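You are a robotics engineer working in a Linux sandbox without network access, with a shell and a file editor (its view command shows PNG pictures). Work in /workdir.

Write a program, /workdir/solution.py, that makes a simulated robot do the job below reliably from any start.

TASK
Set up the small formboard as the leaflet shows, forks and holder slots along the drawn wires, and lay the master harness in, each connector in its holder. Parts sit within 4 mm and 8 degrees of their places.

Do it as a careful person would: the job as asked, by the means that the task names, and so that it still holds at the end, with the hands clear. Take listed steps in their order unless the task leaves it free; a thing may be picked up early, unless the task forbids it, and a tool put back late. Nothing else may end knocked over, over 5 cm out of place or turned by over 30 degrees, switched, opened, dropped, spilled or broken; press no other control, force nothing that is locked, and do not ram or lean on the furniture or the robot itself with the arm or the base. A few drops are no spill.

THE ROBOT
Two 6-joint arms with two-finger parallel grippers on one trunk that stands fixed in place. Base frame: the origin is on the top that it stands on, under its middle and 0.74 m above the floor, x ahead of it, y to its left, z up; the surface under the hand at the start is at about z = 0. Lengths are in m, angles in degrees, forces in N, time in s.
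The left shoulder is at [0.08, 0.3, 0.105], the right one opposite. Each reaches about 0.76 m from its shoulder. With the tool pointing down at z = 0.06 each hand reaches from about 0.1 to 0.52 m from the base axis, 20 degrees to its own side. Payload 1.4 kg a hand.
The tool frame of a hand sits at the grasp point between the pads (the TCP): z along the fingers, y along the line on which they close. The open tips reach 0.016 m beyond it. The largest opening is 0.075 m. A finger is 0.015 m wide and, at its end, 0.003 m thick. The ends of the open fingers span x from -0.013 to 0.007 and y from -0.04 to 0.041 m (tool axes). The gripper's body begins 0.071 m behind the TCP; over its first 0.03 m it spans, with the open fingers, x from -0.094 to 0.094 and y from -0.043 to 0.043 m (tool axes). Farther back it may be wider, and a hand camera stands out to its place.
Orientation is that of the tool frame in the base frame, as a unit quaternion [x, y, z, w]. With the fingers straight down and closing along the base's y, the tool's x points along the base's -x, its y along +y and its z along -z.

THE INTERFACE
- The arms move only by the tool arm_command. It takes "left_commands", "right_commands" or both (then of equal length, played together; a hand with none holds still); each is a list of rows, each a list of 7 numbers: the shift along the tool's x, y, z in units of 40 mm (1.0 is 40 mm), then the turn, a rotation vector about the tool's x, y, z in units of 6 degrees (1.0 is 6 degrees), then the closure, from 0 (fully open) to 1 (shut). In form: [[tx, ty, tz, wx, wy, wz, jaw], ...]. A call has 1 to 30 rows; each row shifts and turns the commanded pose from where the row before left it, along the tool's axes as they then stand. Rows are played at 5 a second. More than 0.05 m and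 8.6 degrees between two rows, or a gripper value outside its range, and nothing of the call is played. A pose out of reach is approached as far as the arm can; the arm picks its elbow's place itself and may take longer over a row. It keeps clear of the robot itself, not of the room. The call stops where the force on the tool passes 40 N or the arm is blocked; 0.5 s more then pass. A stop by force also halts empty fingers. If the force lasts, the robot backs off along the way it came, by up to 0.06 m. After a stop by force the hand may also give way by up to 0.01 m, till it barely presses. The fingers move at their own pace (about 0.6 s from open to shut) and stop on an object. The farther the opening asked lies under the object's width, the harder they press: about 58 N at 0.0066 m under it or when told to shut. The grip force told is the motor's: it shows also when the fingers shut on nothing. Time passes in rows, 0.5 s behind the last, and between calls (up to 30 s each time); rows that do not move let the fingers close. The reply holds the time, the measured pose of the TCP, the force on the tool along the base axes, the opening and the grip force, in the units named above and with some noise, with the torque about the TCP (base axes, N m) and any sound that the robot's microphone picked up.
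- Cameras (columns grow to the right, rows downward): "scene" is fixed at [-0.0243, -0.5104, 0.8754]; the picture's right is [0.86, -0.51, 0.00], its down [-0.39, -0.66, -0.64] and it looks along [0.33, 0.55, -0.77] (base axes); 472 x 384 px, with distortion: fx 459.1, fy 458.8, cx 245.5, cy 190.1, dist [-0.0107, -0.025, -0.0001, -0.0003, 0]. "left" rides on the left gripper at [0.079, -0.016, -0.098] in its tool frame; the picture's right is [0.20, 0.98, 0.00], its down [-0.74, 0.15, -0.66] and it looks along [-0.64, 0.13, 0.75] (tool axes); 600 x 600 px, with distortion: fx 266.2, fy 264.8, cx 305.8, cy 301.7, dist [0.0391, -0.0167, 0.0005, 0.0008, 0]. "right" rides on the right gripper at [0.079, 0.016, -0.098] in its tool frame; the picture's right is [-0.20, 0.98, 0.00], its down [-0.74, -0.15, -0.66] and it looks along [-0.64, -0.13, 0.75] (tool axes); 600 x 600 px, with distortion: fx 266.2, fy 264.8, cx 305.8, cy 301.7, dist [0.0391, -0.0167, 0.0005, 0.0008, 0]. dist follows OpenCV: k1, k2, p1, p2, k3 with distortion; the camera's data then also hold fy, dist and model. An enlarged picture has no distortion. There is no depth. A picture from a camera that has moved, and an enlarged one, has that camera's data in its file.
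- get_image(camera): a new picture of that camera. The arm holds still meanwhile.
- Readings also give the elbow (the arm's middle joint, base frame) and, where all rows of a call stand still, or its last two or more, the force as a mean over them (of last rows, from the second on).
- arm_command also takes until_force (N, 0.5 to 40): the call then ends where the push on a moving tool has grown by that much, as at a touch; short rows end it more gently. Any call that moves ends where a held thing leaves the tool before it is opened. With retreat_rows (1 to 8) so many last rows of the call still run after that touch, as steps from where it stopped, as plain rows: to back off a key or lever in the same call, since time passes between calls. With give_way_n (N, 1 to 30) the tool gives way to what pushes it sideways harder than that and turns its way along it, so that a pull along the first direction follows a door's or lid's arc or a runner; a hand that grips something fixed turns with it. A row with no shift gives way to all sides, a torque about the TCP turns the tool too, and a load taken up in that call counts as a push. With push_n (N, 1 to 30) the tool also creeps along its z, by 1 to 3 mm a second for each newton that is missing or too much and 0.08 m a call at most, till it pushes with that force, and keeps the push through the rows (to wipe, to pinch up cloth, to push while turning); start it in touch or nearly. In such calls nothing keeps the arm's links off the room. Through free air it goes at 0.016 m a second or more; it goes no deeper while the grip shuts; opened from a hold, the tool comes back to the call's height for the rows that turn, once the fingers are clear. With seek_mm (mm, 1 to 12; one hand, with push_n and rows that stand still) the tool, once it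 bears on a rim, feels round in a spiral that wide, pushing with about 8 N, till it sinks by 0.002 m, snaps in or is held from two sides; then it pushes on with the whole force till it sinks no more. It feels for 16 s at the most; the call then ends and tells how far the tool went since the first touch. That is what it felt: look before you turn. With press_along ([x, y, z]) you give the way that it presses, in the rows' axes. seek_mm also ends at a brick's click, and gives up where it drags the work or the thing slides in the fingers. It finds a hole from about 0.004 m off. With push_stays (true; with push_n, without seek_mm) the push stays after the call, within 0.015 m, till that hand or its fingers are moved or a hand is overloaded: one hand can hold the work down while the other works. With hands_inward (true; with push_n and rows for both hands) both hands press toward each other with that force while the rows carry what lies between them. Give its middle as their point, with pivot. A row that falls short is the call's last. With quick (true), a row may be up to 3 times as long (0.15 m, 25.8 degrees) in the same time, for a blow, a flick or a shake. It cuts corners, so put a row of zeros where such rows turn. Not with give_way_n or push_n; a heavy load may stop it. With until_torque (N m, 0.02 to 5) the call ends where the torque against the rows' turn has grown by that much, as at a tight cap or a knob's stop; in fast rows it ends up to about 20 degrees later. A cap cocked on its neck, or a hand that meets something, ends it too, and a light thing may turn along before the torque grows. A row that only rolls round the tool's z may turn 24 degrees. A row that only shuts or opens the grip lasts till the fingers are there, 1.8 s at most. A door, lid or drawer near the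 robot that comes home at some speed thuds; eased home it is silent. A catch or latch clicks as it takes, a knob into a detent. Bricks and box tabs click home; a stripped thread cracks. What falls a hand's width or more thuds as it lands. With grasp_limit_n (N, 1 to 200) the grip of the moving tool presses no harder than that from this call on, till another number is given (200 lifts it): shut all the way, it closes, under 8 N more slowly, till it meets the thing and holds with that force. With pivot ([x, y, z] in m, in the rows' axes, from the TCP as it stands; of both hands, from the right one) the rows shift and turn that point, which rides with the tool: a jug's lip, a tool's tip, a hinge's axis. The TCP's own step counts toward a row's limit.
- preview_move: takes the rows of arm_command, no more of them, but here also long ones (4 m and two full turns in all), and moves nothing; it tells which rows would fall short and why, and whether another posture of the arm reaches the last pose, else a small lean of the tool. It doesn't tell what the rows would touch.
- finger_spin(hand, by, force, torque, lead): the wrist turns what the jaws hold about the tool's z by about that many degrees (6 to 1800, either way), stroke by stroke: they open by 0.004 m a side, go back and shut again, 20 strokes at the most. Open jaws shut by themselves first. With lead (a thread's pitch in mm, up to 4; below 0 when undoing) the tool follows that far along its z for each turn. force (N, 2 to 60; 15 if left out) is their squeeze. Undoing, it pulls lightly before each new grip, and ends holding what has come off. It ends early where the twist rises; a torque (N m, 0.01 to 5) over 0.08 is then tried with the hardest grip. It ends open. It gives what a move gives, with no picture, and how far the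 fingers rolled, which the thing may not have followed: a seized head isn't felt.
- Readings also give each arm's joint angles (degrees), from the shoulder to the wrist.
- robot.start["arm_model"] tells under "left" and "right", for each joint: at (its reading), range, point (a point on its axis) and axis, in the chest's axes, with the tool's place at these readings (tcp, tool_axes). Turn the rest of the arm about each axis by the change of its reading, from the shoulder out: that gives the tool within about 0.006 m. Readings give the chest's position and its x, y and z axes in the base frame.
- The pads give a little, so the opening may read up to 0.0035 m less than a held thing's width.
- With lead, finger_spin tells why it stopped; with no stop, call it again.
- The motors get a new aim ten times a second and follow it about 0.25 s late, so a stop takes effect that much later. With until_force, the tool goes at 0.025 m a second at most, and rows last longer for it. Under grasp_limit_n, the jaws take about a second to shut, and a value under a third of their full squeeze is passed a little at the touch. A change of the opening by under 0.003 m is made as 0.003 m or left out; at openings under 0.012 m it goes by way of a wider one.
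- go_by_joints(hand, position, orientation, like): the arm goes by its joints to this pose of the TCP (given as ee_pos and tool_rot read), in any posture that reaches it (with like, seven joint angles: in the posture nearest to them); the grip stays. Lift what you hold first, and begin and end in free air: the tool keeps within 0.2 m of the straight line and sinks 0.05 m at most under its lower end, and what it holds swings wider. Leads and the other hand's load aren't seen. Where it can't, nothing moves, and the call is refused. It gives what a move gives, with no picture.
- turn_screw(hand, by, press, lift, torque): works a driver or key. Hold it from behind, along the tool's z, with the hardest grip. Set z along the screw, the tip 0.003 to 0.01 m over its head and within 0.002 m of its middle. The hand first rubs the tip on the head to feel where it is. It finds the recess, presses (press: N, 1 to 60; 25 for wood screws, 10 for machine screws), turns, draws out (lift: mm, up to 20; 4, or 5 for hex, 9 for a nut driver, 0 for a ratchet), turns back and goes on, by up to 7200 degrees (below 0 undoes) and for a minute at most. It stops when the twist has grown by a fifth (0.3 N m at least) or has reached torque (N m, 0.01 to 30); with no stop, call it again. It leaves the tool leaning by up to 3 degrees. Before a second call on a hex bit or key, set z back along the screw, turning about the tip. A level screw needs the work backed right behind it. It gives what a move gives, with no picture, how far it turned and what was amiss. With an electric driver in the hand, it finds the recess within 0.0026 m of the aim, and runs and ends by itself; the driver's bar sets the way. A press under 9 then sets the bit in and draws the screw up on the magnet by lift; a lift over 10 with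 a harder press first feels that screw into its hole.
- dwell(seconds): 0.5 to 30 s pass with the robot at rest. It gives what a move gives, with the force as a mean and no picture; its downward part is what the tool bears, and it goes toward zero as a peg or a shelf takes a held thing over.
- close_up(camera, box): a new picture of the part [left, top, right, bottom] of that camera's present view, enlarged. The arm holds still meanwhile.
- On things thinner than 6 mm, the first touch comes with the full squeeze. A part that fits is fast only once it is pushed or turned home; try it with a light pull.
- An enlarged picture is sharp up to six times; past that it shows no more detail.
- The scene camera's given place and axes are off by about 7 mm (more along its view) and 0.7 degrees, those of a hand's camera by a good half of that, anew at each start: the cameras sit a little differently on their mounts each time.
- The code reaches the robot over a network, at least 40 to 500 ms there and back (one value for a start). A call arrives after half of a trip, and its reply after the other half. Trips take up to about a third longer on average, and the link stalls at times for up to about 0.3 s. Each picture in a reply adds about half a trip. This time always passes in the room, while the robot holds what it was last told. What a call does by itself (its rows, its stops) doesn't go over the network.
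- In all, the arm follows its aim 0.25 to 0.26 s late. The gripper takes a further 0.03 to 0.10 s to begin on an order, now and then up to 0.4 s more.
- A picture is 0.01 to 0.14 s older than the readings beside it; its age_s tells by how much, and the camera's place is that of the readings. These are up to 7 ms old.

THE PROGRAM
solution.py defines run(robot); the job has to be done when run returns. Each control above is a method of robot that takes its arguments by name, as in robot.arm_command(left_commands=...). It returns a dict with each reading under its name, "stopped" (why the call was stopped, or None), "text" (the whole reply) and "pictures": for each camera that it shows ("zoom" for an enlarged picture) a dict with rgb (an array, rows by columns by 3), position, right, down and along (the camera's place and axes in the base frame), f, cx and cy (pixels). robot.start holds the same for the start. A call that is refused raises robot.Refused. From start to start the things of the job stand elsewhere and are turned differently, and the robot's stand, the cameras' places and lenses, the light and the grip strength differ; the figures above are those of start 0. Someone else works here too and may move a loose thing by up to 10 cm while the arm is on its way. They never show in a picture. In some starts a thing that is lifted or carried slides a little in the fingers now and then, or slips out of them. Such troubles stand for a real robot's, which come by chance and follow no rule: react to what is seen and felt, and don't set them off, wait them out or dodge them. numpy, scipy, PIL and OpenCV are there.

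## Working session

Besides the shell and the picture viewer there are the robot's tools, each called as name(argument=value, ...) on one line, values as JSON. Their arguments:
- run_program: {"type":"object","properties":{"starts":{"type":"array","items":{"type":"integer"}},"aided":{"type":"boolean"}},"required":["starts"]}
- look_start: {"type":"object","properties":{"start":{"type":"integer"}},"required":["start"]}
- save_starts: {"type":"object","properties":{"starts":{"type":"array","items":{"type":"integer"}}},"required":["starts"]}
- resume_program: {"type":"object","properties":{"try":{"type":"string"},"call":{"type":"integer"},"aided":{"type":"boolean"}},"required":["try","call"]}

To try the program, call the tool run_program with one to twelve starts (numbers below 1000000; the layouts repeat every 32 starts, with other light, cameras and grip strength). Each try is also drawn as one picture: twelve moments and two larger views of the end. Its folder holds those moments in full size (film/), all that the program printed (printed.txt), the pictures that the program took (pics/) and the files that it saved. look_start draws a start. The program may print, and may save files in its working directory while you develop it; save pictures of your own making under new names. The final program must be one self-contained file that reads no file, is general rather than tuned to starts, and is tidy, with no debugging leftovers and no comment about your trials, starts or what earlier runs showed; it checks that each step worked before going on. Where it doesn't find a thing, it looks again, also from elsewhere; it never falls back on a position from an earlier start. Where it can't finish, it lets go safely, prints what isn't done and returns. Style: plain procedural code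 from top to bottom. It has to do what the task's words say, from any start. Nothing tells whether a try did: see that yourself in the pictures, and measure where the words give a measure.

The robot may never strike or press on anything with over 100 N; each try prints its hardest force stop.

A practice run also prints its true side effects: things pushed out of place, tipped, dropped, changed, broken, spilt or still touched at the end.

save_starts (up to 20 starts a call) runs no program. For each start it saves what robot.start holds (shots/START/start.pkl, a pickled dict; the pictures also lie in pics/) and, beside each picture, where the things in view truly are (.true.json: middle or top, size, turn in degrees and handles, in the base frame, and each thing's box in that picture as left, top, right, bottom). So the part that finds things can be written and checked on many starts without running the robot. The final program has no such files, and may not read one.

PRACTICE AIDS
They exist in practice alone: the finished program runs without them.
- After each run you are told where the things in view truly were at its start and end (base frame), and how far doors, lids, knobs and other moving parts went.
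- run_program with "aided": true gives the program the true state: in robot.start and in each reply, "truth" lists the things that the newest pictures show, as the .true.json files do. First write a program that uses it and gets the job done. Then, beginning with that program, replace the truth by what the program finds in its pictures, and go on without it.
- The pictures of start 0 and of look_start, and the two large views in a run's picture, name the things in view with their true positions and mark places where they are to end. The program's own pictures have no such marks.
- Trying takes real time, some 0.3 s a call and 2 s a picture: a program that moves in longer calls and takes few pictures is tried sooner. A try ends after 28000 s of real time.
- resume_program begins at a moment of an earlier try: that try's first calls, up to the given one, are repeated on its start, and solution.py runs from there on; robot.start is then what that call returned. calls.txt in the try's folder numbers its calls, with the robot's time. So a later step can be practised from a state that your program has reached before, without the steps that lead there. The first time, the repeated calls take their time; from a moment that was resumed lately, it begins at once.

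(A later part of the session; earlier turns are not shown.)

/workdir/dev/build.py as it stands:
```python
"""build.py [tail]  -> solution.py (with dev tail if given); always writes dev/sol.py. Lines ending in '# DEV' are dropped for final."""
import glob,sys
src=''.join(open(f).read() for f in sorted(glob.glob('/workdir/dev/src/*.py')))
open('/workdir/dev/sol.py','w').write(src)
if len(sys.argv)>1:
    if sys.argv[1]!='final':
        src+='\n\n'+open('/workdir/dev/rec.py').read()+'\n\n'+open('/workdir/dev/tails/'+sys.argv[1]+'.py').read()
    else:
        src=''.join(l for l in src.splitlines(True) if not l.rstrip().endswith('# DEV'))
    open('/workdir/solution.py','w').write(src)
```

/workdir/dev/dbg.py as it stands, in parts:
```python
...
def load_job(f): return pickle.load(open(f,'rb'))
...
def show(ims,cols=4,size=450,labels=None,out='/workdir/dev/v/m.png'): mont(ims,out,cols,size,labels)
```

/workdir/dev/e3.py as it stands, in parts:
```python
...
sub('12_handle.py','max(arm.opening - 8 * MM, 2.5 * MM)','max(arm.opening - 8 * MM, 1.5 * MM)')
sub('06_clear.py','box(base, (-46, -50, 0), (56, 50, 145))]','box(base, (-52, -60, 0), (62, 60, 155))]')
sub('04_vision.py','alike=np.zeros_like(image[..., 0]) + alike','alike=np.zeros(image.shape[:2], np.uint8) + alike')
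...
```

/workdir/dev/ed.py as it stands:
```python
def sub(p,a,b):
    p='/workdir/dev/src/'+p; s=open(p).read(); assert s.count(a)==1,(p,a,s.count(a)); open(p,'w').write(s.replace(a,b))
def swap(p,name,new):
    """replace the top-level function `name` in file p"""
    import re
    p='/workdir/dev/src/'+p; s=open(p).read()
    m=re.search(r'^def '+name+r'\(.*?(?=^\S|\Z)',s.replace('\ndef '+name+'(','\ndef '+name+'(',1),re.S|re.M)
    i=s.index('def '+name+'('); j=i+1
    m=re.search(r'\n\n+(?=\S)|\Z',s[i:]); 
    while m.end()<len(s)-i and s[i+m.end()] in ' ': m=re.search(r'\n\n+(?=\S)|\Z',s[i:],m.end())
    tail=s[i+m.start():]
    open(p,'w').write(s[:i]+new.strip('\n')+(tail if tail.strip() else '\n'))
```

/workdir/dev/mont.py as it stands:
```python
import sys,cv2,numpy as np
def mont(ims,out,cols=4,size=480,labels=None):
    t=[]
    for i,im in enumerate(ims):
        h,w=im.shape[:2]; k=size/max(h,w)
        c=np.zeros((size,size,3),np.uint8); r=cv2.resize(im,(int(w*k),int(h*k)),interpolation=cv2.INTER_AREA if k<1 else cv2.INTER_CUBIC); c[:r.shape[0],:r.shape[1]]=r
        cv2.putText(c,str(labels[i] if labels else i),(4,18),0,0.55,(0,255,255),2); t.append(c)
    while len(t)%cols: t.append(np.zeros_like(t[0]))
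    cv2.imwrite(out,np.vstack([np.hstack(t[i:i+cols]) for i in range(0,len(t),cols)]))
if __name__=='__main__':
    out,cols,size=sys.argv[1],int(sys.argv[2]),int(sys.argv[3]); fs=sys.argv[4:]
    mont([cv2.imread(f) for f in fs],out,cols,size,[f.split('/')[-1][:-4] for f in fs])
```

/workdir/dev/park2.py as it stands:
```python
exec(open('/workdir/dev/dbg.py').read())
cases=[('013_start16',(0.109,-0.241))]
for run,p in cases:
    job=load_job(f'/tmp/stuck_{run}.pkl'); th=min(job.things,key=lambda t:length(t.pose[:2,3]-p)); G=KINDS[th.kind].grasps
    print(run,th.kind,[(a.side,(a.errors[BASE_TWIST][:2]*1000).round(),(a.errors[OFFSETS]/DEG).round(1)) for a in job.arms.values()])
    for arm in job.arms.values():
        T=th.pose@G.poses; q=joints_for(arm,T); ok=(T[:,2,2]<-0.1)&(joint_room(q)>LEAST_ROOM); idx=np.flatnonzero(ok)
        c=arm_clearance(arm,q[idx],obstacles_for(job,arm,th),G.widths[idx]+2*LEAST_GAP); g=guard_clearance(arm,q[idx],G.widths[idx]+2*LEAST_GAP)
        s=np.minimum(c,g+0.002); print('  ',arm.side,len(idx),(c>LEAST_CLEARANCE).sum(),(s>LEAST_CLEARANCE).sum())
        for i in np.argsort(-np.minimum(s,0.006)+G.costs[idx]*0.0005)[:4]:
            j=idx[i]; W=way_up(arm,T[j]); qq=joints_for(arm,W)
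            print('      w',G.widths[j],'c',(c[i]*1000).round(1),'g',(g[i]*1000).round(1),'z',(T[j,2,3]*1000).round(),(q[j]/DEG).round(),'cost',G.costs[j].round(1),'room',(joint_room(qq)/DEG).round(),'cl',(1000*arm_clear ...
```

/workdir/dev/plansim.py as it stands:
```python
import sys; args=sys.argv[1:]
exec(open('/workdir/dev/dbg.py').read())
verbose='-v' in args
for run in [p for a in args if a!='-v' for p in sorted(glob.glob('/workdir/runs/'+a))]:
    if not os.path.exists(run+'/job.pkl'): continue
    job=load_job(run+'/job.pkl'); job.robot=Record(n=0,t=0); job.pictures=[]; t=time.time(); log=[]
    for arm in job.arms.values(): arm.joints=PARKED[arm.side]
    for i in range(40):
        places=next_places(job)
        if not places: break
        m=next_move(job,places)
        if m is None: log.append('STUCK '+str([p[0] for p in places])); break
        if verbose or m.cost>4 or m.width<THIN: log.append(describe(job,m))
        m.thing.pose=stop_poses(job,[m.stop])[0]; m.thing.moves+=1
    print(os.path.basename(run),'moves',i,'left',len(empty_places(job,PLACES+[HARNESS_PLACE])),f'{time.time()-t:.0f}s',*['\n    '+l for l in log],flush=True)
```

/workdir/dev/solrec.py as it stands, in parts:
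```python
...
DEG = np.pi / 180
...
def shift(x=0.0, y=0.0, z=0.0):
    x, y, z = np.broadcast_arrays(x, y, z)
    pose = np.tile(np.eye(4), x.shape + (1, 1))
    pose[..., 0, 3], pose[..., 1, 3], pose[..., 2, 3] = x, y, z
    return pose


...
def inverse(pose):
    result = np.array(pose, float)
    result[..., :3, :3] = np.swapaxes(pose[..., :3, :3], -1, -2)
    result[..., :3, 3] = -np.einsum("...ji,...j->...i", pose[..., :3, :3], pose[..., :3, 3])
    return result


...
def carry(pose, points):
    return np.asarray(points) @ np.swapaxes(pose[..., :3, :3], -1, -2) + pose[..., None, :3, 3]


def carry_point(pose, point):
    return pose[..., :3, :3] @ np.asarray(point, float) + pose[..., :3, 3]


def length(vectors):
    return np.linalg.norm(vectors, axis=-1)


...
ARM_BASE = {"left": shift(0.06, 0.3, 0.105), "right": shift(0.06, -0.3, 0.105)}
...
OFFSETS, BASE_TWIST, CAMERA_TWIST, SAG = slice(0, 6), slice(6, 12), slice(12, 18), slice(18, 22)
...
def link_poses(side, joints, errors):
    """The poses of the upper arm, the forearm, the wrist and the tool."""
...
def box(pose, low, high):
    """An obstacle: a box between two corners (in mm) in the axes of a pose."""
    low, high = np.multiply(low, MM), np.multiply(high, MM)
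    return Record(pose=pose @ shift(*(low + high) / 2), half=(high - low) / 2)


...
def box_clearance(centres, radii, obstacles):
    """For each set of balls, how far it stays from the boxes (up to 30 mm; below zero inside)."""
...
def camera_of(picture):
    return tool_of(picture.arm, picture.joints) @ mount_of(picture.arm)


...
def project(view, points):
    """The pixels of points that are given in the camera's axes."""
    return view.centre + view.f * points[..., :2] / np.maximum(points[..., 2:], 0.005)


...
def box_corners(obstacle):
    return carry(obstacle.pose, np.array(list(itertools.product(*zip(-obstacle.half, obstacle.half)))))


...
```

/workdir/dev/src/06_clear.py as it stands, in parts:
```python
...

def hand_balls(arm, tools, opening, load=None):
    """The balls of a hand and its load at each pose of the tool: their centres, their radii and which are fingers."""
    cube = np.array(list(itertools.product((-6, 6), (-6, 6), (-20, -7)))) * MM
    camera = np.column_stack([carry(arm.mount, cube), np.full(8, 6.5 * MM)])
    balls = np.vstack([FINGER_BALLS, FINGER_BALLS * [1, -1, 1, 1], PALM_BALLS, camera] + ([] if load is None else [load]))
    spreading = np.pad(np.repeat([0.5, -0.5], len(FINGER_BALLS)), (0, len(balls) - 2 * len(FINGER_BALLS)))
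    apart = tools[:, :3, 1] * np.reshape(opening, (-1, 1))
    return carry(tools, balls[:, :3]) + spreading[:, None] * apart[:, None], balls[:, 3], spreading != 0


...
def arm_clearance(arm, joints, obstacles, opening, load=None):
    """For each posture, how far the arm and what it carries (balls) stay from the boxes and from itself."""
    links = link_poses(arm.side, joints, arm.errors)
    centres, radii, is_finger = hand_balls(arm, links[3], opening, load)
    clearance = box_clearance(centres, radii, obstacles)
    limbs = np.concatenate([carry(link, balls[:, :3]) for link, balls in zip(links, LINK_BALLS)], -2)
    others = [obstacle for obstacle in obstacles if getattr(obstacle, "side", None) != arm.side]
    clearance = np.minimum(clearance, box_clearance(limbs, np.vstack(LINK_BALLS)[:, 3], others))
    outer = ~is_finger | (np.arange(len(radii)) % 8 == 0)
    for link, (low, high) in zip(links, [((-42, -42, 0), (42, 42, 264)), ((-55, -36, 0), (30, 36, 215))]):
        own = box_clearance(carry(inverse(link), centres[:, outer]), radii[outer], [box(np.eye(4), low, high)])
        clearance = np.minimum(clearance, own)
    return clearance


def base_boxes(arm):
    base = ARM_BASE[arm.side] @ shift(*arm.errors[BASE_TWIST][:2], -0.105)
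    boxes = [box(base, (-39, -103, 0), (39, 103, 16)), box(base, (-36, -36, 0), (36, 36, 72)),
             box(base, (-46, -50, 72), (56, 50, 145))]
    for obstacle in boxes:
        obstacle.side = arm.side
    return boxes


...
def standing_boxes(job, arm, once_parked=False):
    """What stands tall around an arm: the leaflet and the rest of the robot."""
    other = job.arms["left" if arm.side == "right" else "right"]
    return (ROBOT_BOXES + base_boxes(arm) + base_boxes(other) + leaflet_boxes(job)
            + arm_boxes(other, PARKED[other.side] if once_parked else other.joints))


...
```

View /workdir/dev/v/m.png

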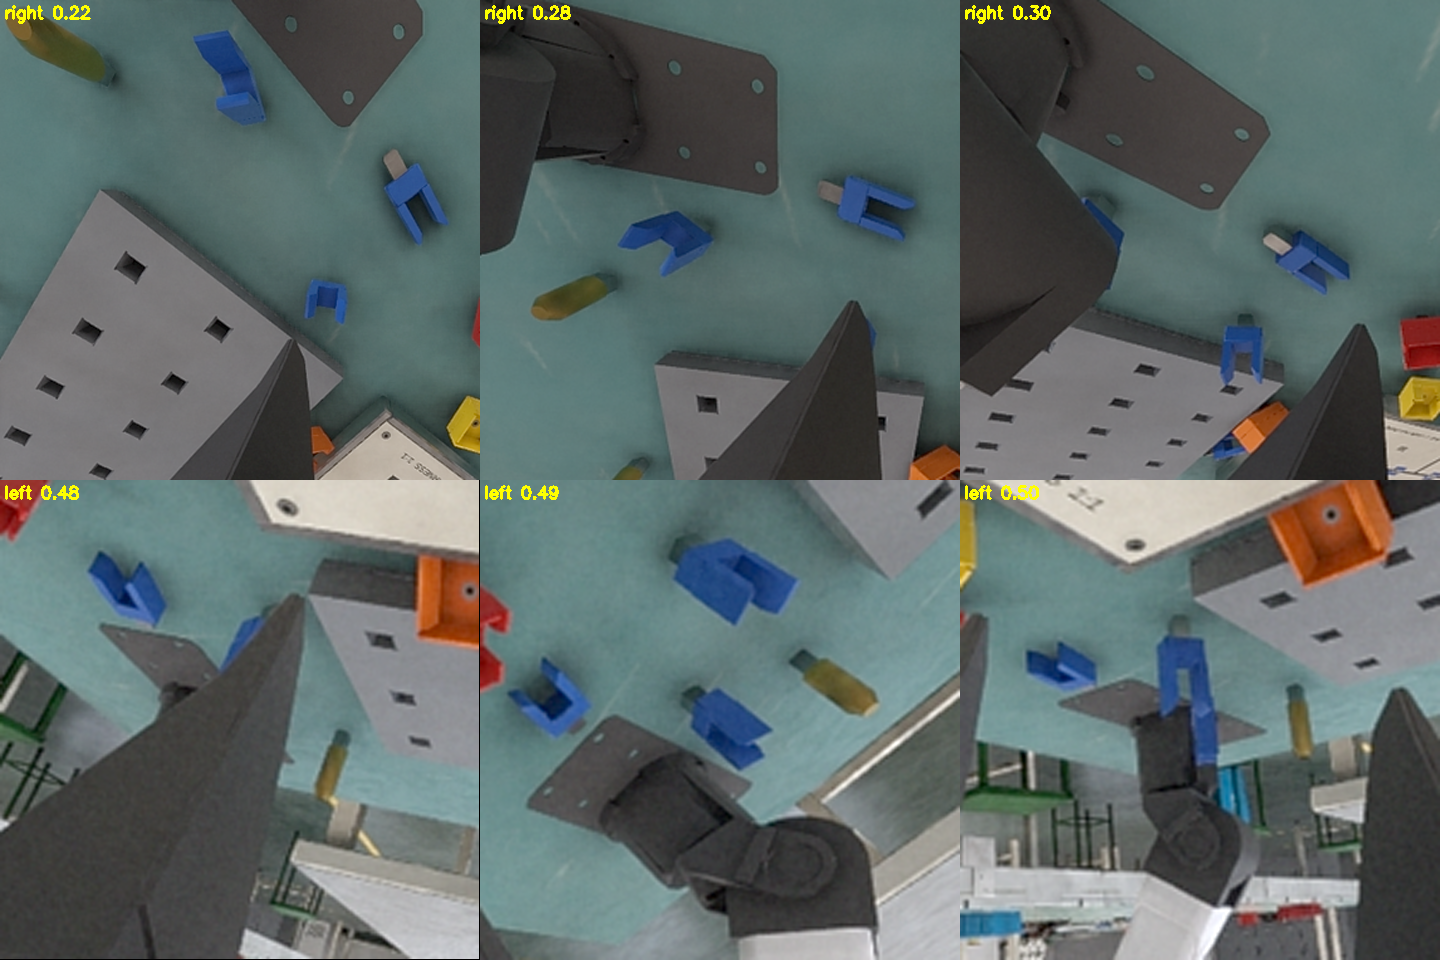

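```bash
cd /workdir/dev && cat > baseview2.py <<'E'
exec(open('/workdir/dev/dbg.py').read())
ims=[];labels=[]
K=3
def seg(p,a,b,im,col):
    loc=carry(inverse(camera_of(p)),np.array([a,b]))
    if loc[:,2].min()>0.02:
        px=(project(p,loc)+0.5)*K-0.5; cv2.line(im,tuple(px[0].astype(int).tolist()),tuple(px[1].astype(int).tolist()),col,1,cv2.LINE_AA)
def draw_box(p,b,im,col):
    c=box_corners(b)
    for i in range(8):
        for k in (1,2,4):
            if i&k==0: seg(p,c[i],c[i|k],im,col)
cands=[]
for run in glob.glob('/workdir/runs/01[36]_start*'):
    if not os.path.exists(run+'/job.pkl'): continue
    job=load_job(run+'/job.pkl')
    for p in job.pictures:
        for side,arm in job.arms.items():
            pt=(ARM_BASE[side]@shift(*arm.errors[BASE_TWIST][:2],0.02))[:3,3]; loc=carry_point(inverse(camera_of(p)),pt); px=project(p,loc)
            if loc[2]>0.05 and 90<px[0]<510 and 90<px[1]<350: cands.append((length(loc),run[-11:],p,arm,px))
cands.sort(key=lambda c:c[0])
own=[c for c in cands if c[2].arm is c[3]][::3][:4]; oth=[c for c in cands if c[2].arm is not c[3]][:5]
for d,run,p,arm,px in own+oth:
    im=cv2.resize(np.clip(p.rgb[...,::-1].astype(float)**0.6*9.5,0,255).astype(np.uint8),None,fx=K,fy=K,interpolation=cv2.INTER_CUBIC)
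    upper=link_poses(arm.side,p.postures[arm.side],arm.errors)[0]
    a=np.arange(25)*15*DEG
    for y in (-0.035,0.035):
        c=carry(upper,np.column_stack([0.033*np.cos(a),0*a+y,0.033*np.sin(a)]))
        for u,v in zip(c,c[1:]): seg(p,u,v,im,(0,255,255))
    draw_box(p,box(upper,(-33,-35,0),(33,35,264)),im,(0,255,0))
    w=min(299,int(266*0.15/d)); x,y=np.clip(px.astype(int),w,600-w); ims.append(im[K*(y-w):K*(y+w),K*(x-w):K*(x+w)]); labels.append(f'{run} {arm.side} {d:.2f}')
show(ims,3,480,labels)
E
python3 baseview2.py; python3 - <<'E'
exec(open('/workdir/dev/dbg.py').read())
for run in sorted(glob.glob('/workdir/runs/01*_start10')+glob.glob('/workdir/runs/01*_start42')+glob.glob('/workdir/runs/01*_start74')):
    if os.path.exists(run+'/job.pkl'):
        job=load_job(run+'/job.pkl'); print(run,[(a.side,(a.errors[BASE_TWIST][:3]*1000).round(1)) for a in job.arms.values()],job.board[:2,3].round(4))
E
```

```text
/workdir/runs/016_start10 [('left', array([-8.7, -2.5,  2. ])), ('right', array([ 8.7,  2.5, -3.3]))] [ 0.3318 -0.0017]
```

View /workdir/dev/v/m.png

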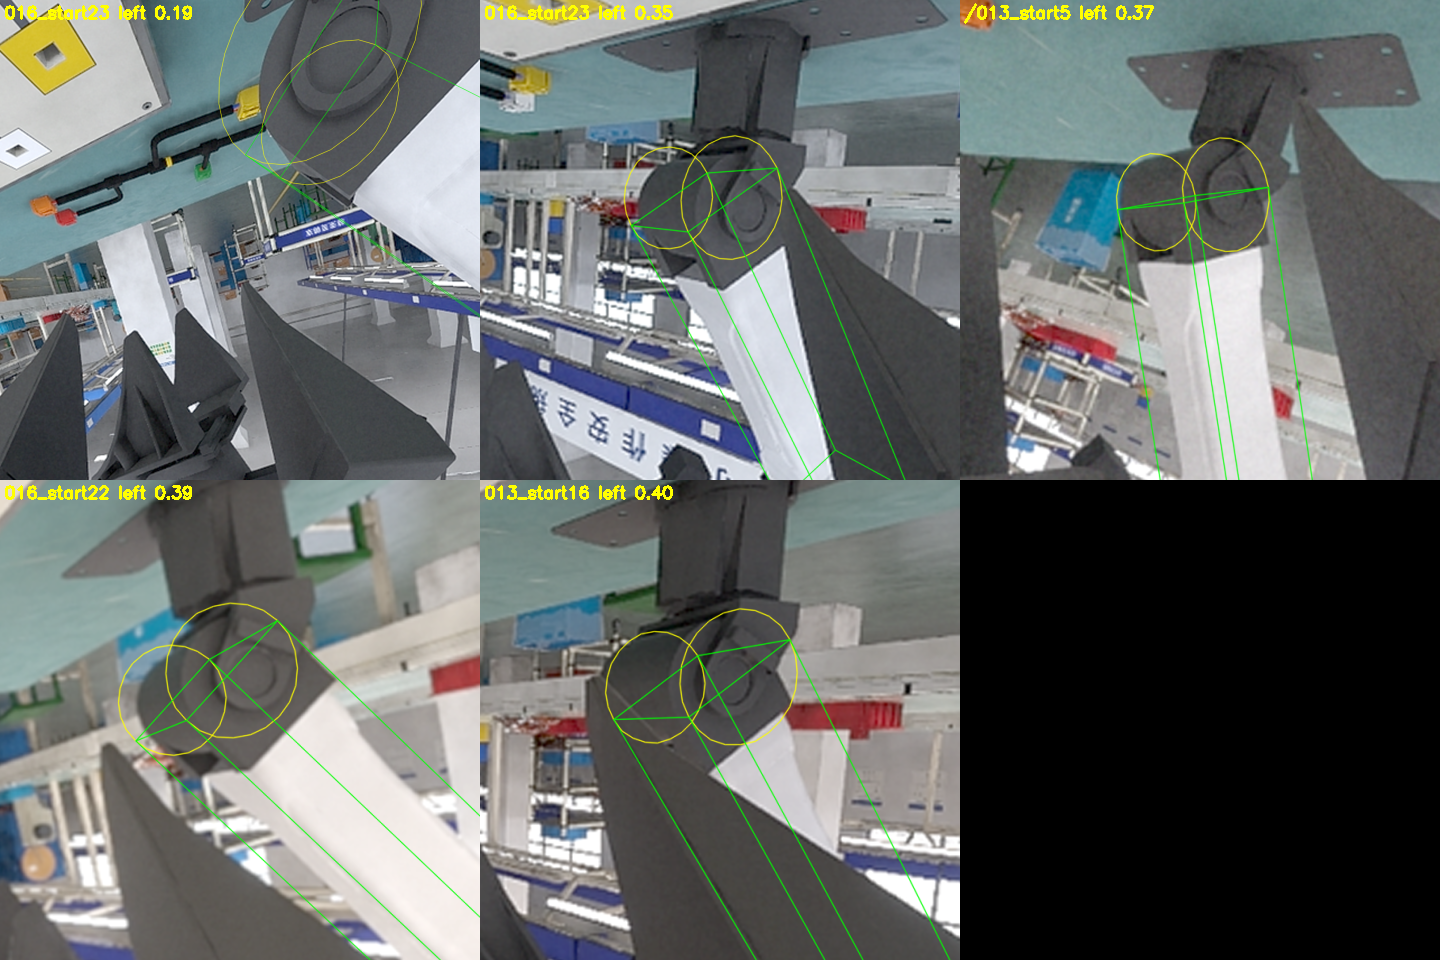

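```bash
cd /workdir/dev && python3 - <<'E'
from ed import *
sub('06_clear.py','''    for link, (low, high) in zip(links, [((-42, -42, 0), (42, 42, 264)), ((-55, -36, 0), (30, 36, 215))]):
        own = box_clearance(carry(inverse(link), centres[:, outer]), radii[outer], [box(np.eye(4), low, high)])
        clearance = np.minimum(clearance, own)
''','''    for link, boxes in zip(links, OWN_BOXES):
        clearance = np.minimum(clearance, box_clearance(carry(inverse(link), centres[:, outer]), radii[outer], boxes))
''')
sub('06_clear.py','''

def hand_balls(''','''OWN_BOXES = [[box(np.eye(4), (-34, -40, -33), (34, 40, 90)), box(np.eye(4), (-42, -42, 90), (42, 42, 264))],
             [box(np.eye(4), (-55, -36, 0), (30, 36, 215))]]


def hand_balls(''')
sub('06_clear.py','''def base_boxes(arm):
''','''def base_boxes(arm):
    """An arm's foot plate, its column, and the room in which its shoulder turns."""
''')
sub('06_clear.py','(39, 103, 16)','(39, 103, 6)')
sub('06_clear.py','ROBOT_BOXES + base_boxes(arm) + base_boxes(other)','ROBOT_BOXES + base_boxes(arm)[:2] + base_boxes(other)')
E
sed -n 10,20p src/06_clear.py; python3 build.py; python3 park2.py; python3 plansim.py 013_start16
```

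```text
ROOM = [box(np.eye(4), (745, -2000, 0), (900, 2000, 900)), box(np.eye(4), (-900, -900, 0), (900, -720, 900))]
PALM_BALLS = np.array([ball for y in (-34, -11, 11, 34) for ball in ball_row((-86, y, -77), (-2, y, -77), 15, 17)]
                      + ball_row((-44, 0, -105), (-44, 0, -175), 35, 20) + [(-84, 0, -100, 24)]
                      + ball_row((-10, 0, -122), (65, 0, -117), 14, 12)) * MM
LINK_BALLS = [np.array(rows) * MM for rows in (
    ball_row((0, 0, 110), (0, 0, 264), 48, 40),
    ball_row((-30, 0, 50), (0, 0, 252), 46, 40),
    ball_row((0, 0, 0), (0, 0, 74), 42, 40) + ball_row((-30, 0, 35), (-70, 0, 72), 46, 30))]
OWN_BOXES = [[box(np.eye(4), (-34, -40, -33), (34, 40, 90)), box(np.eye(4), (-42, -42, 90), (42, 42, 264))],
             [box(np.eye(4), (-55, -36, 0), (30, 36, 215))]]

013_start16 fork [('left', array([-5., -5.]), array([-0.6, -0.2, -0.8, -0.4, -2.9,  6.6])), ('right', array([5., 5.]), array([ 0.1, -0.1,  0.7,  3.6,  1.8,  0.5]))]
   left 1174 2 0
      w 0.014 c 2.2 g -5.2 z 39.0 [-71.  33.  97.   2.  47.  26.] cost 3.1 room [24. 24. 23. 23. 22. 22.] cl [ 2.  3.  0. -3.  6. 16.]
      w 0.014 c -3.2 g -5.1 z 33.0 [-71.  33.  98.   1.  47.  26.] cost 3.3 room [25. 24. 24. 23. 23. 23.] cl [-3.  1.  4.  0.  9. 19.]
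      w 0.014 c -0.2 g -5.8 z 36.0 [-71.  33.  97.   2.  47.  26.] cost 3.0 room [24. 24. 24. 23. 23. 22.] cl [-0.  4.  1. -2.  6. 16.]
      w 0.014 c -4.8 g -6.8 z 51.0 [-72.  33.  94.   4.  46.  25.] cost 2.1 room [23. 23. 22. 21. 21. 21.] cl [ -5.  -7.  -9. -11.  -5.   4.]
   right 2876 20 20
      w 0.005 c 4.3 g 5.1 z 47.0 [ -8.   1. 142.  70. -19.  21.] cost 4.8 room [15. 12.  9.  4. -0. -2.] cl [4. 1. 3. 4. 5. 5.]
      w 0.005 c 4.2 g 7.6 z 47.0 [ -8.   2. 142.  70. -19.  21.] cost 5.3 room [15. 12.  9.  4. -0. -2.] cl [4. 1. 3. 3. 5. 5.]
      w 0.005 c 3.5 g 2.6 z 47.0 [ -8.   1. 143.  70. -19.  21.] cost 4.4 room [15. 12.  9.  4. -0. -2.] cl [4. 1. 2. 5. 4. 5.]
      w 0.005 c 4.2 g 10.0 z 47.0 [ -9.   2. 141.  70. -18.  20.] cost 6.1 room [15. 12.  9.  4. -0. -2.] cl [4. 2. 4. 4. 6. 5.]
013_start16 moves 22 left 0 71s 
    fork [ 0.569 -0.081  0.014] t0 l w23 tool 60>60 -> block [-56  58] 180 c4.3 
    fork [ 0.358 -0.086  0.013] t90 l w14 tool 37>30 -> None [142 630] -14 c33.1 
    fork [0.142 0.63  0.012] t90 l w14 tool 50>-40 -> block [-56  58] 90 c8.7 
    post [ 0.153 -0.3    0.014] t0 r w15 tool 0>0 -> block [-112  -58] 90 c17.8 
    fork [ 0.109 -0.241  0.014] t0 r w5 tool -40>-40 -> block [-56  58] -90 c17.7 
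    white [ 0.523 -0.025  0.014] t0 l w33 tool 40>40 -> block [-112   58] 0 c5.0 
    green [ 0.645 -0.116  0.014] t0 r w33 tool 50>50 -> block [-112    0] 90 c4.3
```

```bash
cd /workdir/dev && python3 plansim.py 013_start16 -v; cat tails/t2.py; cat rec.py | head -80
```

```text
013_start16 moves 22 left 0 71s 
    fork [ 0.358 -0.321  0.014] t0 r w23 tool 10>10 -> board [112   0] 0 c0.4 
    fork [ 0.16  -0.145  0.014] t0 l w23 tool 30>30 -> board [-35   0] 180 c0.6 
    fork [0.491 0.137 0.014] t0 r w23 tool 50>50 -> board [30  0] 0 c0.9 
    fork [ 0.569 -0.081  0.014] t0 l w23 tool 60>60 -> block [-56  58] 180 c4.3 
    fork [ 0.284 -0.125  0.021] t0 l w23 tool 30>30 -> board [-115    0] 180 c0.8 
    fork [ 0.076 -0.158  0.007] t90 l w23 tool 50>-40 -> board [-55 -70] 180 c3.4 
    fork [ 0.358 -0.086  0.013] t90 l w14 tool 37>30 -> None [142 630] -14 c33.1 
    fork [0.142 0.63  0.012] t90 l w14 tool 50>-40 -> block [-56  58] 90 c8.7 
    fork [ 0.284 -0.125  0.021] t0 l w23 tool 20>20 -> board [-70  38] -90 c0.5 
    post [ 0.153 -0.3    0.014] t0 r w15 tool 0>0 -> block [-112  -58] 90 c17.8 
    fork [ 0.109 -0.241  0.014] t0 r w5 tool -40>-40 -> block [-56  58] -90 c17.7 
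    fork [ 0.284 -0.125  0.021] t0 l w23 tool 20>20 -> board [108  70] 0 c0.5 
    post [ 0.227 -0.241  0.021] t0 r w15 tool 30>30 -> board [-14 -56] 180 c0.5 
    post [ 0.307 -0.307  0.014] t0 r w15 tool 30>30 -> board [74 56] 0 c0.5 
    yellow [0.158 0.022 0.014] t0 l w33 tool 0>0 -> board [-105  -70] 0 c0.4 
    orange [ 0.278 -0.084  0.013] t43 r w33 tool 7>50 -> board [160   0] 180 c1.1 
    white [ 0.523 -0.025  0.014] t0 l w33 tool 40>40 -> block [-112   58] 0 c5.0 
    white [ 0.228 -0.125  0.021] t0 l w33 tool -20>-20 -> board [-160    0] 0 c1.4 
    red [ 0.086 -0.038  0.014] t0 l w37 tool 50>50 -> board [155  70] 180 c1.9 
    green [ 0.645 -0.116  0.014] t0 r w33 tool 50>50 -> block [-112    0] 90 c4.3 
    green [ 0.227 -0.183  0.021] t0 l w33 tool 30>30 -> board [-70  80] -90 c0.7 
    harness [0.344 0.546 0.009] t0 l w7 tool 0>0 -> board [0 0] 0 c2.6
_run=run
def run(robot):
    try: _run(Recorder(robot))
    except Exception: traceback.print_exc(file=sys.stdout)
    job=JOB[0]; log=open('log.txt').read() if os.path.exists('log.txt') else ''
    say(job,'end cpu',round(time.process_time()),{k:log.count(k) for k in ('LOST','SETBACK','SEARCH','STUCK','UNSEEN','slid','seek_mm','SHIFTED')})
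# ---- dev only: recording and replay
import pickle, os, time, sys, json, glob, traceback
class Recorder:
    def __init__(self, robot):
        self.robot=robot; self.start=robot.start; self.Refused=robot.Refused; self.n=0; self.truth=robot.start.get('truth')
        self.alltruth=list(self.truth or []); self.f=open('rec.pkl','wb'); pickle.dump(dict(robot.start),self.f); self.t=0; self.cpu=time.process_time()
    def __getattr__(self,name):
        def call(**k):
            self.n+=1
            try: r=getattr(self.robot,name)(**k)
            except self.Refused as e:
                pickle.dump((name,k,str(e)),self.f); self.f.flush(); raise
            light=dict(r); self.t=r.get('t',self.t)
            if r.get('truth') is not None: self.truth=r['truth']; self.alltruth+=r['truth']
            light['pictures']={c:{**p,'rgb':None} for c,p in r.get('pictures',{}).items()}
            pickle.dump((name,k,light),self.f); self.f.flush()
            return r
        return call
class EndOfLog(BaseException): pass
class Replay:
    class Refused(Exception): pass
    def __init__(self,folder,strict=False,stop=None):
        self.folder=folder; self.log=[]; self.n=0; self.t=0; self.strict=strict; self.stop=stop; self.drift=False
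        with open(folder+'/rec.pkl','rb') as f:
            self.start=pickle.load(f)
            while True:
                try: self.log.append(pickle.load(f))
                except Exception: break
        self.truth=self.start.get('truth')
    def reply(self,n):
        r=self.log[n-1][2]
        if isinstance(r,str): raise self.Refused(r)
        r=dict(r); r['pictures']={c:{**p,'rgb':cv2.imread(f'{self.folder}/pics/{n:03d}_{c}.png')[...,::-1].copy()} for c,p in r['pictures'].items()}
        return r
    def __getattr__(self,name):
        def call(**k):
            if self.n>=len(self.log) or self.n==self.stop: raise EndOfLog()
            self.n+=1; nm,kk,r=self.log[self.n-1]
            if nm!=name or set(kk)!=set(k): print('replay diverged at',self.n,nm,name); raise EndOfLog()
            if kk!=k and not self.drift: self.drift=True; print('replay: arguments differ from call',self.n)
            r=self.reply(self.n); self.t=r.get('t',self.t)
            if r.get('truth') is not None: self.truth=r['truth']
            return r
        return call
def save_job(job,name):
    robot=job.robot; job.robot=None; pickle.dump(job,open(name,'wb')); job.robot=robot
def say(job,*a):
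    print(f'[{job.robot.n} {job.robot.t:.0f}s]',*a,flush=True)
def mmdeg(T):
    t=to_twist(T); return np.r_[t[:3]*1000,t[3:]/DEG].round(1).tolist()
def note(job,*a):
    """to log.txt only"""
    line=' '.join(map(str,(f'[{getattr(job.robot,"n",0)} {getattr(job.robot,"t",0):.0f}s]',)+a))
    if isinstance(job.robot,Recorder): open('log.txt','a').write(line+'\n')
    else: print(line)
def keep(job,name,**k):
    """save light data of one vision step for offline work"""
    if isinstance(job.robot,Recorder):
        robot,pics=job.robot,job.pictures; job.robot=None; job.pictures=[]
        os.makedirs('k',exist_ok=True); pickle.dump(Record(job=job,**k),open(f'k/{robot.n:04d}_{name}.pkl','wb')); job.robot,job.pictures=robot,pics
def describe(job,m):
    T=m.thing.pose@m.grasp; S=stop_poses(job,[m.stop])[0]; U=S@m.grasp
    tl=lambda T:round(np.degrees(np.arccos(np.clip(-T[2,2],-1,1)))*(-1 if T[2,0]>0 else 1))
    return f"{m.thing.kind} {np.round(m.thing.pose[:3,3],3)} t{np.degrees(np.arccos(m.thing.pose[2,2].clip(-1,1))):.0f} {m.arm.side[0]} w{m.width*1000:.0f} tool {tl(T)}>{tl(U)} -> {m.stop.plate} {np.round(m.stop.pose[:2,3]*1000).astype(int)} {heading(m.stop.pose)/DEG:.0f} c{m.cost:.1f}"
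def state(job,arm,goal):
    d=tool_of(arm)[:3,3]-goal[:3,3]; r=job.reply
    extra=[l for l in r['text'].splitlines() if not l.startswith(('t:','left_','right_','chest','left joints allow','right joints allow','stops so far'))]
    return f"off {np.round(d*1000,1)} ang {pose_gap(tool_of(arm),goal)[1]/DEG:.1f} F {r[arm.side+'_force']} w {r[arm.side+'_width']} {extra or ''}"
```

```bash
cd /workdir/dev && cat src/04_vision.py
```

```text
# ---------------------------------------------------------------- pictures

CREAM = np.array([190.0, 183.0, 166.0])

# The range of hue and the least saturation of each thing, once the board looks cream.
COLOURS = {"red": (-16, 9, 0.5), "orange": (9, 30, 0.6), "yellow": (33, 58, 0.66), "post": (30, 105, 0.33),
           "green": (112, 155, 0.45), "fork": (203, 240, 0.45), "table": (150, 195, 0.17)}


def take_picture(job, arm, point=None, size=None):
    """A picture from a hand's camera: its whole view, or enlarged to this size around a point."""
    lens, corner, width = arm.lens, np.zeros(2), arm.lens.size
    if point is not None:
        local = carry_point(inverse(tool_of(arm) @ mount_of(arm)), point)
        width = np.clip(lens.f * size * length(local) / local[2] ** 2, lens.size / 6, lens.size)
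        corner = np.clip(lens.centre + lens.f * local[:2] / local[2] - width / 2, 0, lens.size - width)
    frame = [int(value) for value in (*corner, *(corner.astype(int) + int(width)))]
    shot = job.robot.close_up(camera=arm.side, box=frame)["pictures"]["zoom"]
    arm.joints = solve_joints(arm.side, read_camera(shot) @ inverse(arm.mount), NO_ERRORS)
    held = [] if arm.load is None else [carry(arm.load.in_hand, piece) for piece in KINDS[arm.load.kind].shape.pieces]
    return Record(arm=arm, joints=arm.joints, opening=arm.opening, held=held, rgb=shot["rgb"], f=shot["f"],
                  centre=np.array([shot["cx"], shot["cy"]]) - 0.5,
                  postures={side: other.joints for side, other in job.arms.items()})


def camera_of(picture):
    return tool_of(picture.arm, picture.joints) @ mount_of(picture.arm)


def balanced(picture):
    """The picture, smoothed, with the colours set so that the board looks cream."""
    gain = 1.0 if picture.arm.gain is None else picture.arm.gain
    return cv2.GaussianBlur(picture.rgb.astype(np.float32), (0, 0), 0.8) * np.float32(gain)


def ramp(values, middle, width):
    return np.clip(0.5 + (values - middle) / width, 0, 1)


def colour_signal(picture, kind):
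    """How far each pixel has the colour of a thing, from 0 to 1."""
    hue, saturation, value = cv2.split(cv2.cvtColor(balanced(picture), cv2.COLOR_RGB2HSV))
    if kind == "white":
        return ramp(saturation, 0.095, -0.04) * ramp(value, 125, 50)
    if kind == "pale":
        return ramp(saturation, 0.15, -0.08) * ramp(value, 65, 20)
    if kind == "harness":
        return ramp(value, 42, -16)
    low, high, least = COLOURS[kind]
    away = np.abs((hue - (low + high) / 2 + 180) % 360 - 180)
    return ramp(away, (high - low) / 2, -6) * ramp(saturation, least, 0.16) * ramp(value, 22, 12)


def project(view, points):
    """The pixels of points that are given in the camera's axes."""
    return view.centre + view.f * points[..., :2] / np.maximum(points[..., 2:], 0.005)


def pixel_rays(view, pixels):
    return np.concatenate([(pixels - view.centre) / view.f, np.ones(np.shape(pixels)[:-1] + (1,))], -1)


def point_at_height(picture, pixels, height):
    camera = camera_of(picture)
    rays = pixel_rays(picture, pixels) @ camera[:3, :3].T
    return camera[:3, 3] + rays * ((camera[2, 3] - height) / np.maximum(-rays[..., 2:], 0.01))


def sample(image, pixels, outside=0.0):
    pixels = np.clip(pixels, -9000, 9000).astype(np.float32)
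    flat = pixels.reshape(-1, pixels.shape[-2], 2)
    values = cv2.remap(image, flat, None, cv2.INTER_LINEAR, borderValue=(outside,) * 4)
    return values.reshape(pixels.shape[:-1] + image.shape[2:])


def outline(picture, pose, pieces, margin=0):
    """The mask of convex pieces whose pose is given in the camera's axes, grown by some pixels."""
    mask = np.zeros(picture.rgb.shape[:2], np.uint8)
    for piece in pieces:
        local = carry(pose, piece)
        if local[:, 2].max() > 0.01:
            pixels = np.clip(project(picture, local), -8000, 8000)
            cv2.fillConvexPoly(mask, cv2.convexHull((pixels * 8).round().astype(np.int32)), 1, shift=3)
    return grown(mask, margin)


def grown(mask, margin):
    return cv2.distanceTransform((mask == 0).astype(np.uint8), cv2.DIST_L2, 3) <= margin


def box_corners(obstacle):
    return carry(obstacle.pose, np.array(list(itertools.product(*zip(-obstacle.half, obstacle.half)))))


def gripper_mask(picture, margin, with_load=True):
    """Where the camera's own gripper is in a picture; the margin is a length at the fingers."""
    pieces = gripper_pieces(picture.opening) + picture.held * with_load
    return outline(picture, inverse(mount_of(picture.arm)), pieces, margin * picture.f / 0.125)


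def sight_blocked(eye, points, obstacles):
    """Whether a box stands between the eye and each point; both may be arrays."""
    return first_hit(eye, points - eye, obstacles) < 1


def first_hit(eye, ways, obstacles):
    """How many times its own length each way from the eye goes before it meets a box."""
    nearest = np.full(np.broadcast_shapes(np.shape(eye), np.shape(ways))[:-1], np.inf)
    for obstacle in obstacles:
        start, way = (eye - obstacle.pose[:3, 3]) @ obstacle.pose[:3, :3], ways @ obstacle.pose[:3, :3] + 1e-12
        first, second = (-obstacle.half - start) / way, (obstacle.half - start) / way
        enter, leave = np.minimum(first, second).max(-1), np.maximum(first, second).min(-1)
        nearest = np.where((0 < enter) & (enter < leave), np.minimum(nearest, enter), nearest)
    return nearest


def depth_map(picture, obstacles):
    """The depth at which each pixel meets a box, reckoned on a coarse grid."""
    camera, size = camera_of(picture), picture.rgb.shape[0]
    steps = (np.arange(150) + 0.5) * size / 150 - 0.5
    ways = pixel_rays(picture, np.dstack(np.meshgrid(steps, steps))) @ camera[:3, :3].T
    depth = np.minimum(first_hit(camera[:3, 3], ways, obstacles), 9).astype(np.float32)
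    return cv2.resize(depth, (size, size), interpolation=cv2.INTER_NEAREST)


# ---------------------------------------------------------------- fitting shapes to edges

def visible_edges(shape, pose):
    """The edge points of a shape that the camera sees: their indices, the way out, and their sign."""
    eye = inverse(pose)[:3, 3]
    if shape.planes is None:
        return np.arange(len(shape.points)), np.cross(shape.along, UP), shape.signed
    to_eye = unit(eye - shape.points)
    first, second = np.sum(shape.first * to_eye, 1), np.sum(shape.second * to_eye, 1)
    contour = first * second < 0
    crease = (np.minimum(first, second) > 0.12) & (np.sum(shape.first * shape.second, 1) < 0.9)
    index = np.flatnonzero(contour | crease)
    bulge = unit(shape.first[index] + shape.second[index])
    out = unit(np.cross(shape.along[index], to_eye[index]))
    out *= np.where(np.sum(out * bulge, 1) < 0, -1, 1)[:, None]
    start = shape.points[index] + np.where(contour[index, None], 0.25 * out, 0.1 * bulge) * MM
    height = np.einsum("nk,pfk->npf", start, shape.planes[..., :3]) + shape.planes[..., 3]
    slope = np.einsum("nk,pfk->npf", to_eye[index], shape.planes[..., :3]) + 1e-12
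    enter = np.where(slope < 0, -height / slope, -np.inf).max(2)
    leave = np.where(slope > 0, -height / slope, np.inf).min(2)
    crossed = enter < leave
    seen = ~(crossed & (leave > 0)).any(1)
    on_outline = contour[index] & ~crossed[:, :len(shape.body)].any(1) & shape.signed[index]
    return index[seen], out[seen], on_outline[seen]


def edge_view(picture, inside, hidden=False, obstacles=(), alike=False, faintest=0.02):
    """What a fit needs of a picture. Across a signed edge the inside signal falls by about 1, except where all is alike."""
    image = np.dstack([balanced(picture), inside]).astype(np.float32)
    image[hidden] = np.nan
    return Record(image=image, alike=np.zeros(image.shape[:2], np.uint8) + alike, f=picture.f, centre=picture.centre,
                  camera=camera_of(picture), obstacles=obstacles, faintest=faintest)


def measure_edges(view, shape, pose, reach):
    """Look across each visible edge of the shape for the edge in the picture, this many pixels far."""
    local = inverse(view.camera) @ pose
    index, out, signed = visible_edges(shape, local)
    points, along = shape.points[index], shape.along[index]
    in_camera = carry(local, points)
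    pixels = project(view, in_camera)
    tangent = unit(project(view, carry(local, points + 1e-4 * along)) - pixels)
    normal = np.column_stack([tangent[:, 1], -tangent[:, 0]])
    normal *= np.sign(np.sum(normal * (project(view, carry(local, points + 1e-4 * out)) - pixels), 1))[:, None]
    keep = (in_camera[:, 2] > 0.03) & np.isfinite(sample(view.image, pixels[None], np.nan)[0, :, 3])
    keep &= ~sight_blocked(view.camera[:3, 3], carry(pose, points), view.obstacles)
    if keep.sum() < 8:
        return None
    points, pixels, normal, tangent, signed = (a[keep] for a in (points, pixels, normal, tangent, signed))
    signed = signed & (sample(view.alike, (pixels + 2 * normal)[None])[0] == 0)
    steps = np.arange(-np.ceil(reach) - 3, np.ceil(reach) + 3.5)
    across = pixels[:, None] + normal[:, None] * steps[:, None]
    profile = sum(sample(view.image, across + side * tangent[:, None], np.nan) for side in (-1.5, 0, 1.5)) / 3
    slope = np.nan_to_num(length(profile[:, 3:-1, :3] - profile[:, 1:-3, :3]))
    contrast = slope[:, 1:-1] / np.nan_to_num(profile[:, 3:-3, :3].max(2) + 60, nan=60)
    fall = np.nan_to_num(np.fmax(profile[:, :-6, 3], profile[:, 1:-5, 3]) - np.fmin(profile[:, 6:, 3], profile[:, 5:-1, 3]))
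    strength = np.where(signed[:, None], ramp(fall, 0.25, 0.3) * ramp(contrast, view.faintest, 0.03),
                        ramp(contrast, 0.045, 0.05))
    peak = (slope[:, 1:-1] >= slope[:, :-2]) & (slope[:, 1:-1] >= slope[:, 2:])
    appeal = peak * strength * (1 + np.minimum(contrast, 0.3) * 3) * (1 - 0.6 * (steps[3:-3] / (reach + 1)) ** 2)
    rows, best = np.arange(len(points)), appeal.argmax(1)
    before, at, after = (slope[rows, best + k] for k in range(3))
    offset = steps[best + 3] + np.clip(0.5 * (before - after) / np.minimum(before - 2 * at + after, -1e-6), -1, 1)
    weight = (peak * strength)[rows, best]
    return Record(points=points, normal=normal, pixels=pixels, found=pixels + normal * offset[:, None],
                  weight=weight, signed=signed, matched=weight * np.exp(-(offset / 1.8) ** 2))


def edge_equations(view, edges, pose, scale):
    """The normal equations that pull the shape's edges onto those found, for a twist of the shape."""
    local = inverse(view.camera) @ pose
    points = carry(local, edges.points)
    miss = np.sum((edges.found - project(view, points)) * edges.normal, 1)
    depth = np.maximum(points[:, 2:], 0.005)
    pull = np.column_stack([edges.normal, -np.sum(edges.normal * points[:, :2] / depth, 1)]) * view.f / depth
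    pull = pull @ local[:3, :3]
    jacobian = np.hstack([pull, np.cross(edges.points, pull)])
    weight = edges.weight * np.where(edges.signed, 1.0, min(0.5, 1.5 / scale)) / (1 + (miss / scale) ** 2) ** 2 / 4
    return jacobian.T @ (jacobian * weight[:, None]), jacobian.T @ (weight * miss)


def fit_shape(views, shape, pose, covariance, reaches, prior=None, noise=np.zeros((6, 6))):
    """Fit the pose of a shape to pictures, held to a prior pose (the first guess, if none is given).

    Each picture may see the shape off that pose by the given noise. The result has the pose, its
    covariance, what the pictures alone tell of it, and the share of the shape's edges that they show.
    """
    prior, stiffness = pose if prior is None else prior, np.linalg.inv(covariance)
    sights, information = [Record(view=view, pose=pose) for view in views], np.zeros((6, 6))
    for reach in (*reaches, None):
        for sight in sights:
            sight.edges = measure_edges(sight.view, shape, sight.pose, reach or 2)
        sights = [sight for sight in sights if sight.edges is not None]
        for narrowing in (1.0, 0.5, 0.35) if reach and sights else ():
            for sight in sights:
                told, pull = edge_equations(sight.view, sight.edges, sight.pose, max(reach * narrowing, 1.0))
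                softening = np.linalg.inv(np.eye(6) + told @ noise)
                sight.told = softening @ told
                sight.pull = softening @ pull - sight.told @ to_twist(inverse(sight.pose) @ pose)
            information = sum(sight.told for sight in sights)
            pull = sum(sight.pull for sight in sights) + stiffness @ to_twist(inverse(pose) @ prior)
            step = np.linalg.solve(information + stiffness, pull)
            pose = pose @ from_twist(step)
            for sight in sights:
                sight.pose = pose @ from_twist(noise @ (sight.pull - sight.told @ step))
    matched = np.concatenate([[0]] + [sight.edges.matched for sight in sights])
    return Record(pose=pose, information=information, covariance=np.linalg.inv(information + stiffness),
                  sights=sights, match=matched.mean(), count=matched.sum(), in_sight=len(matched))
```

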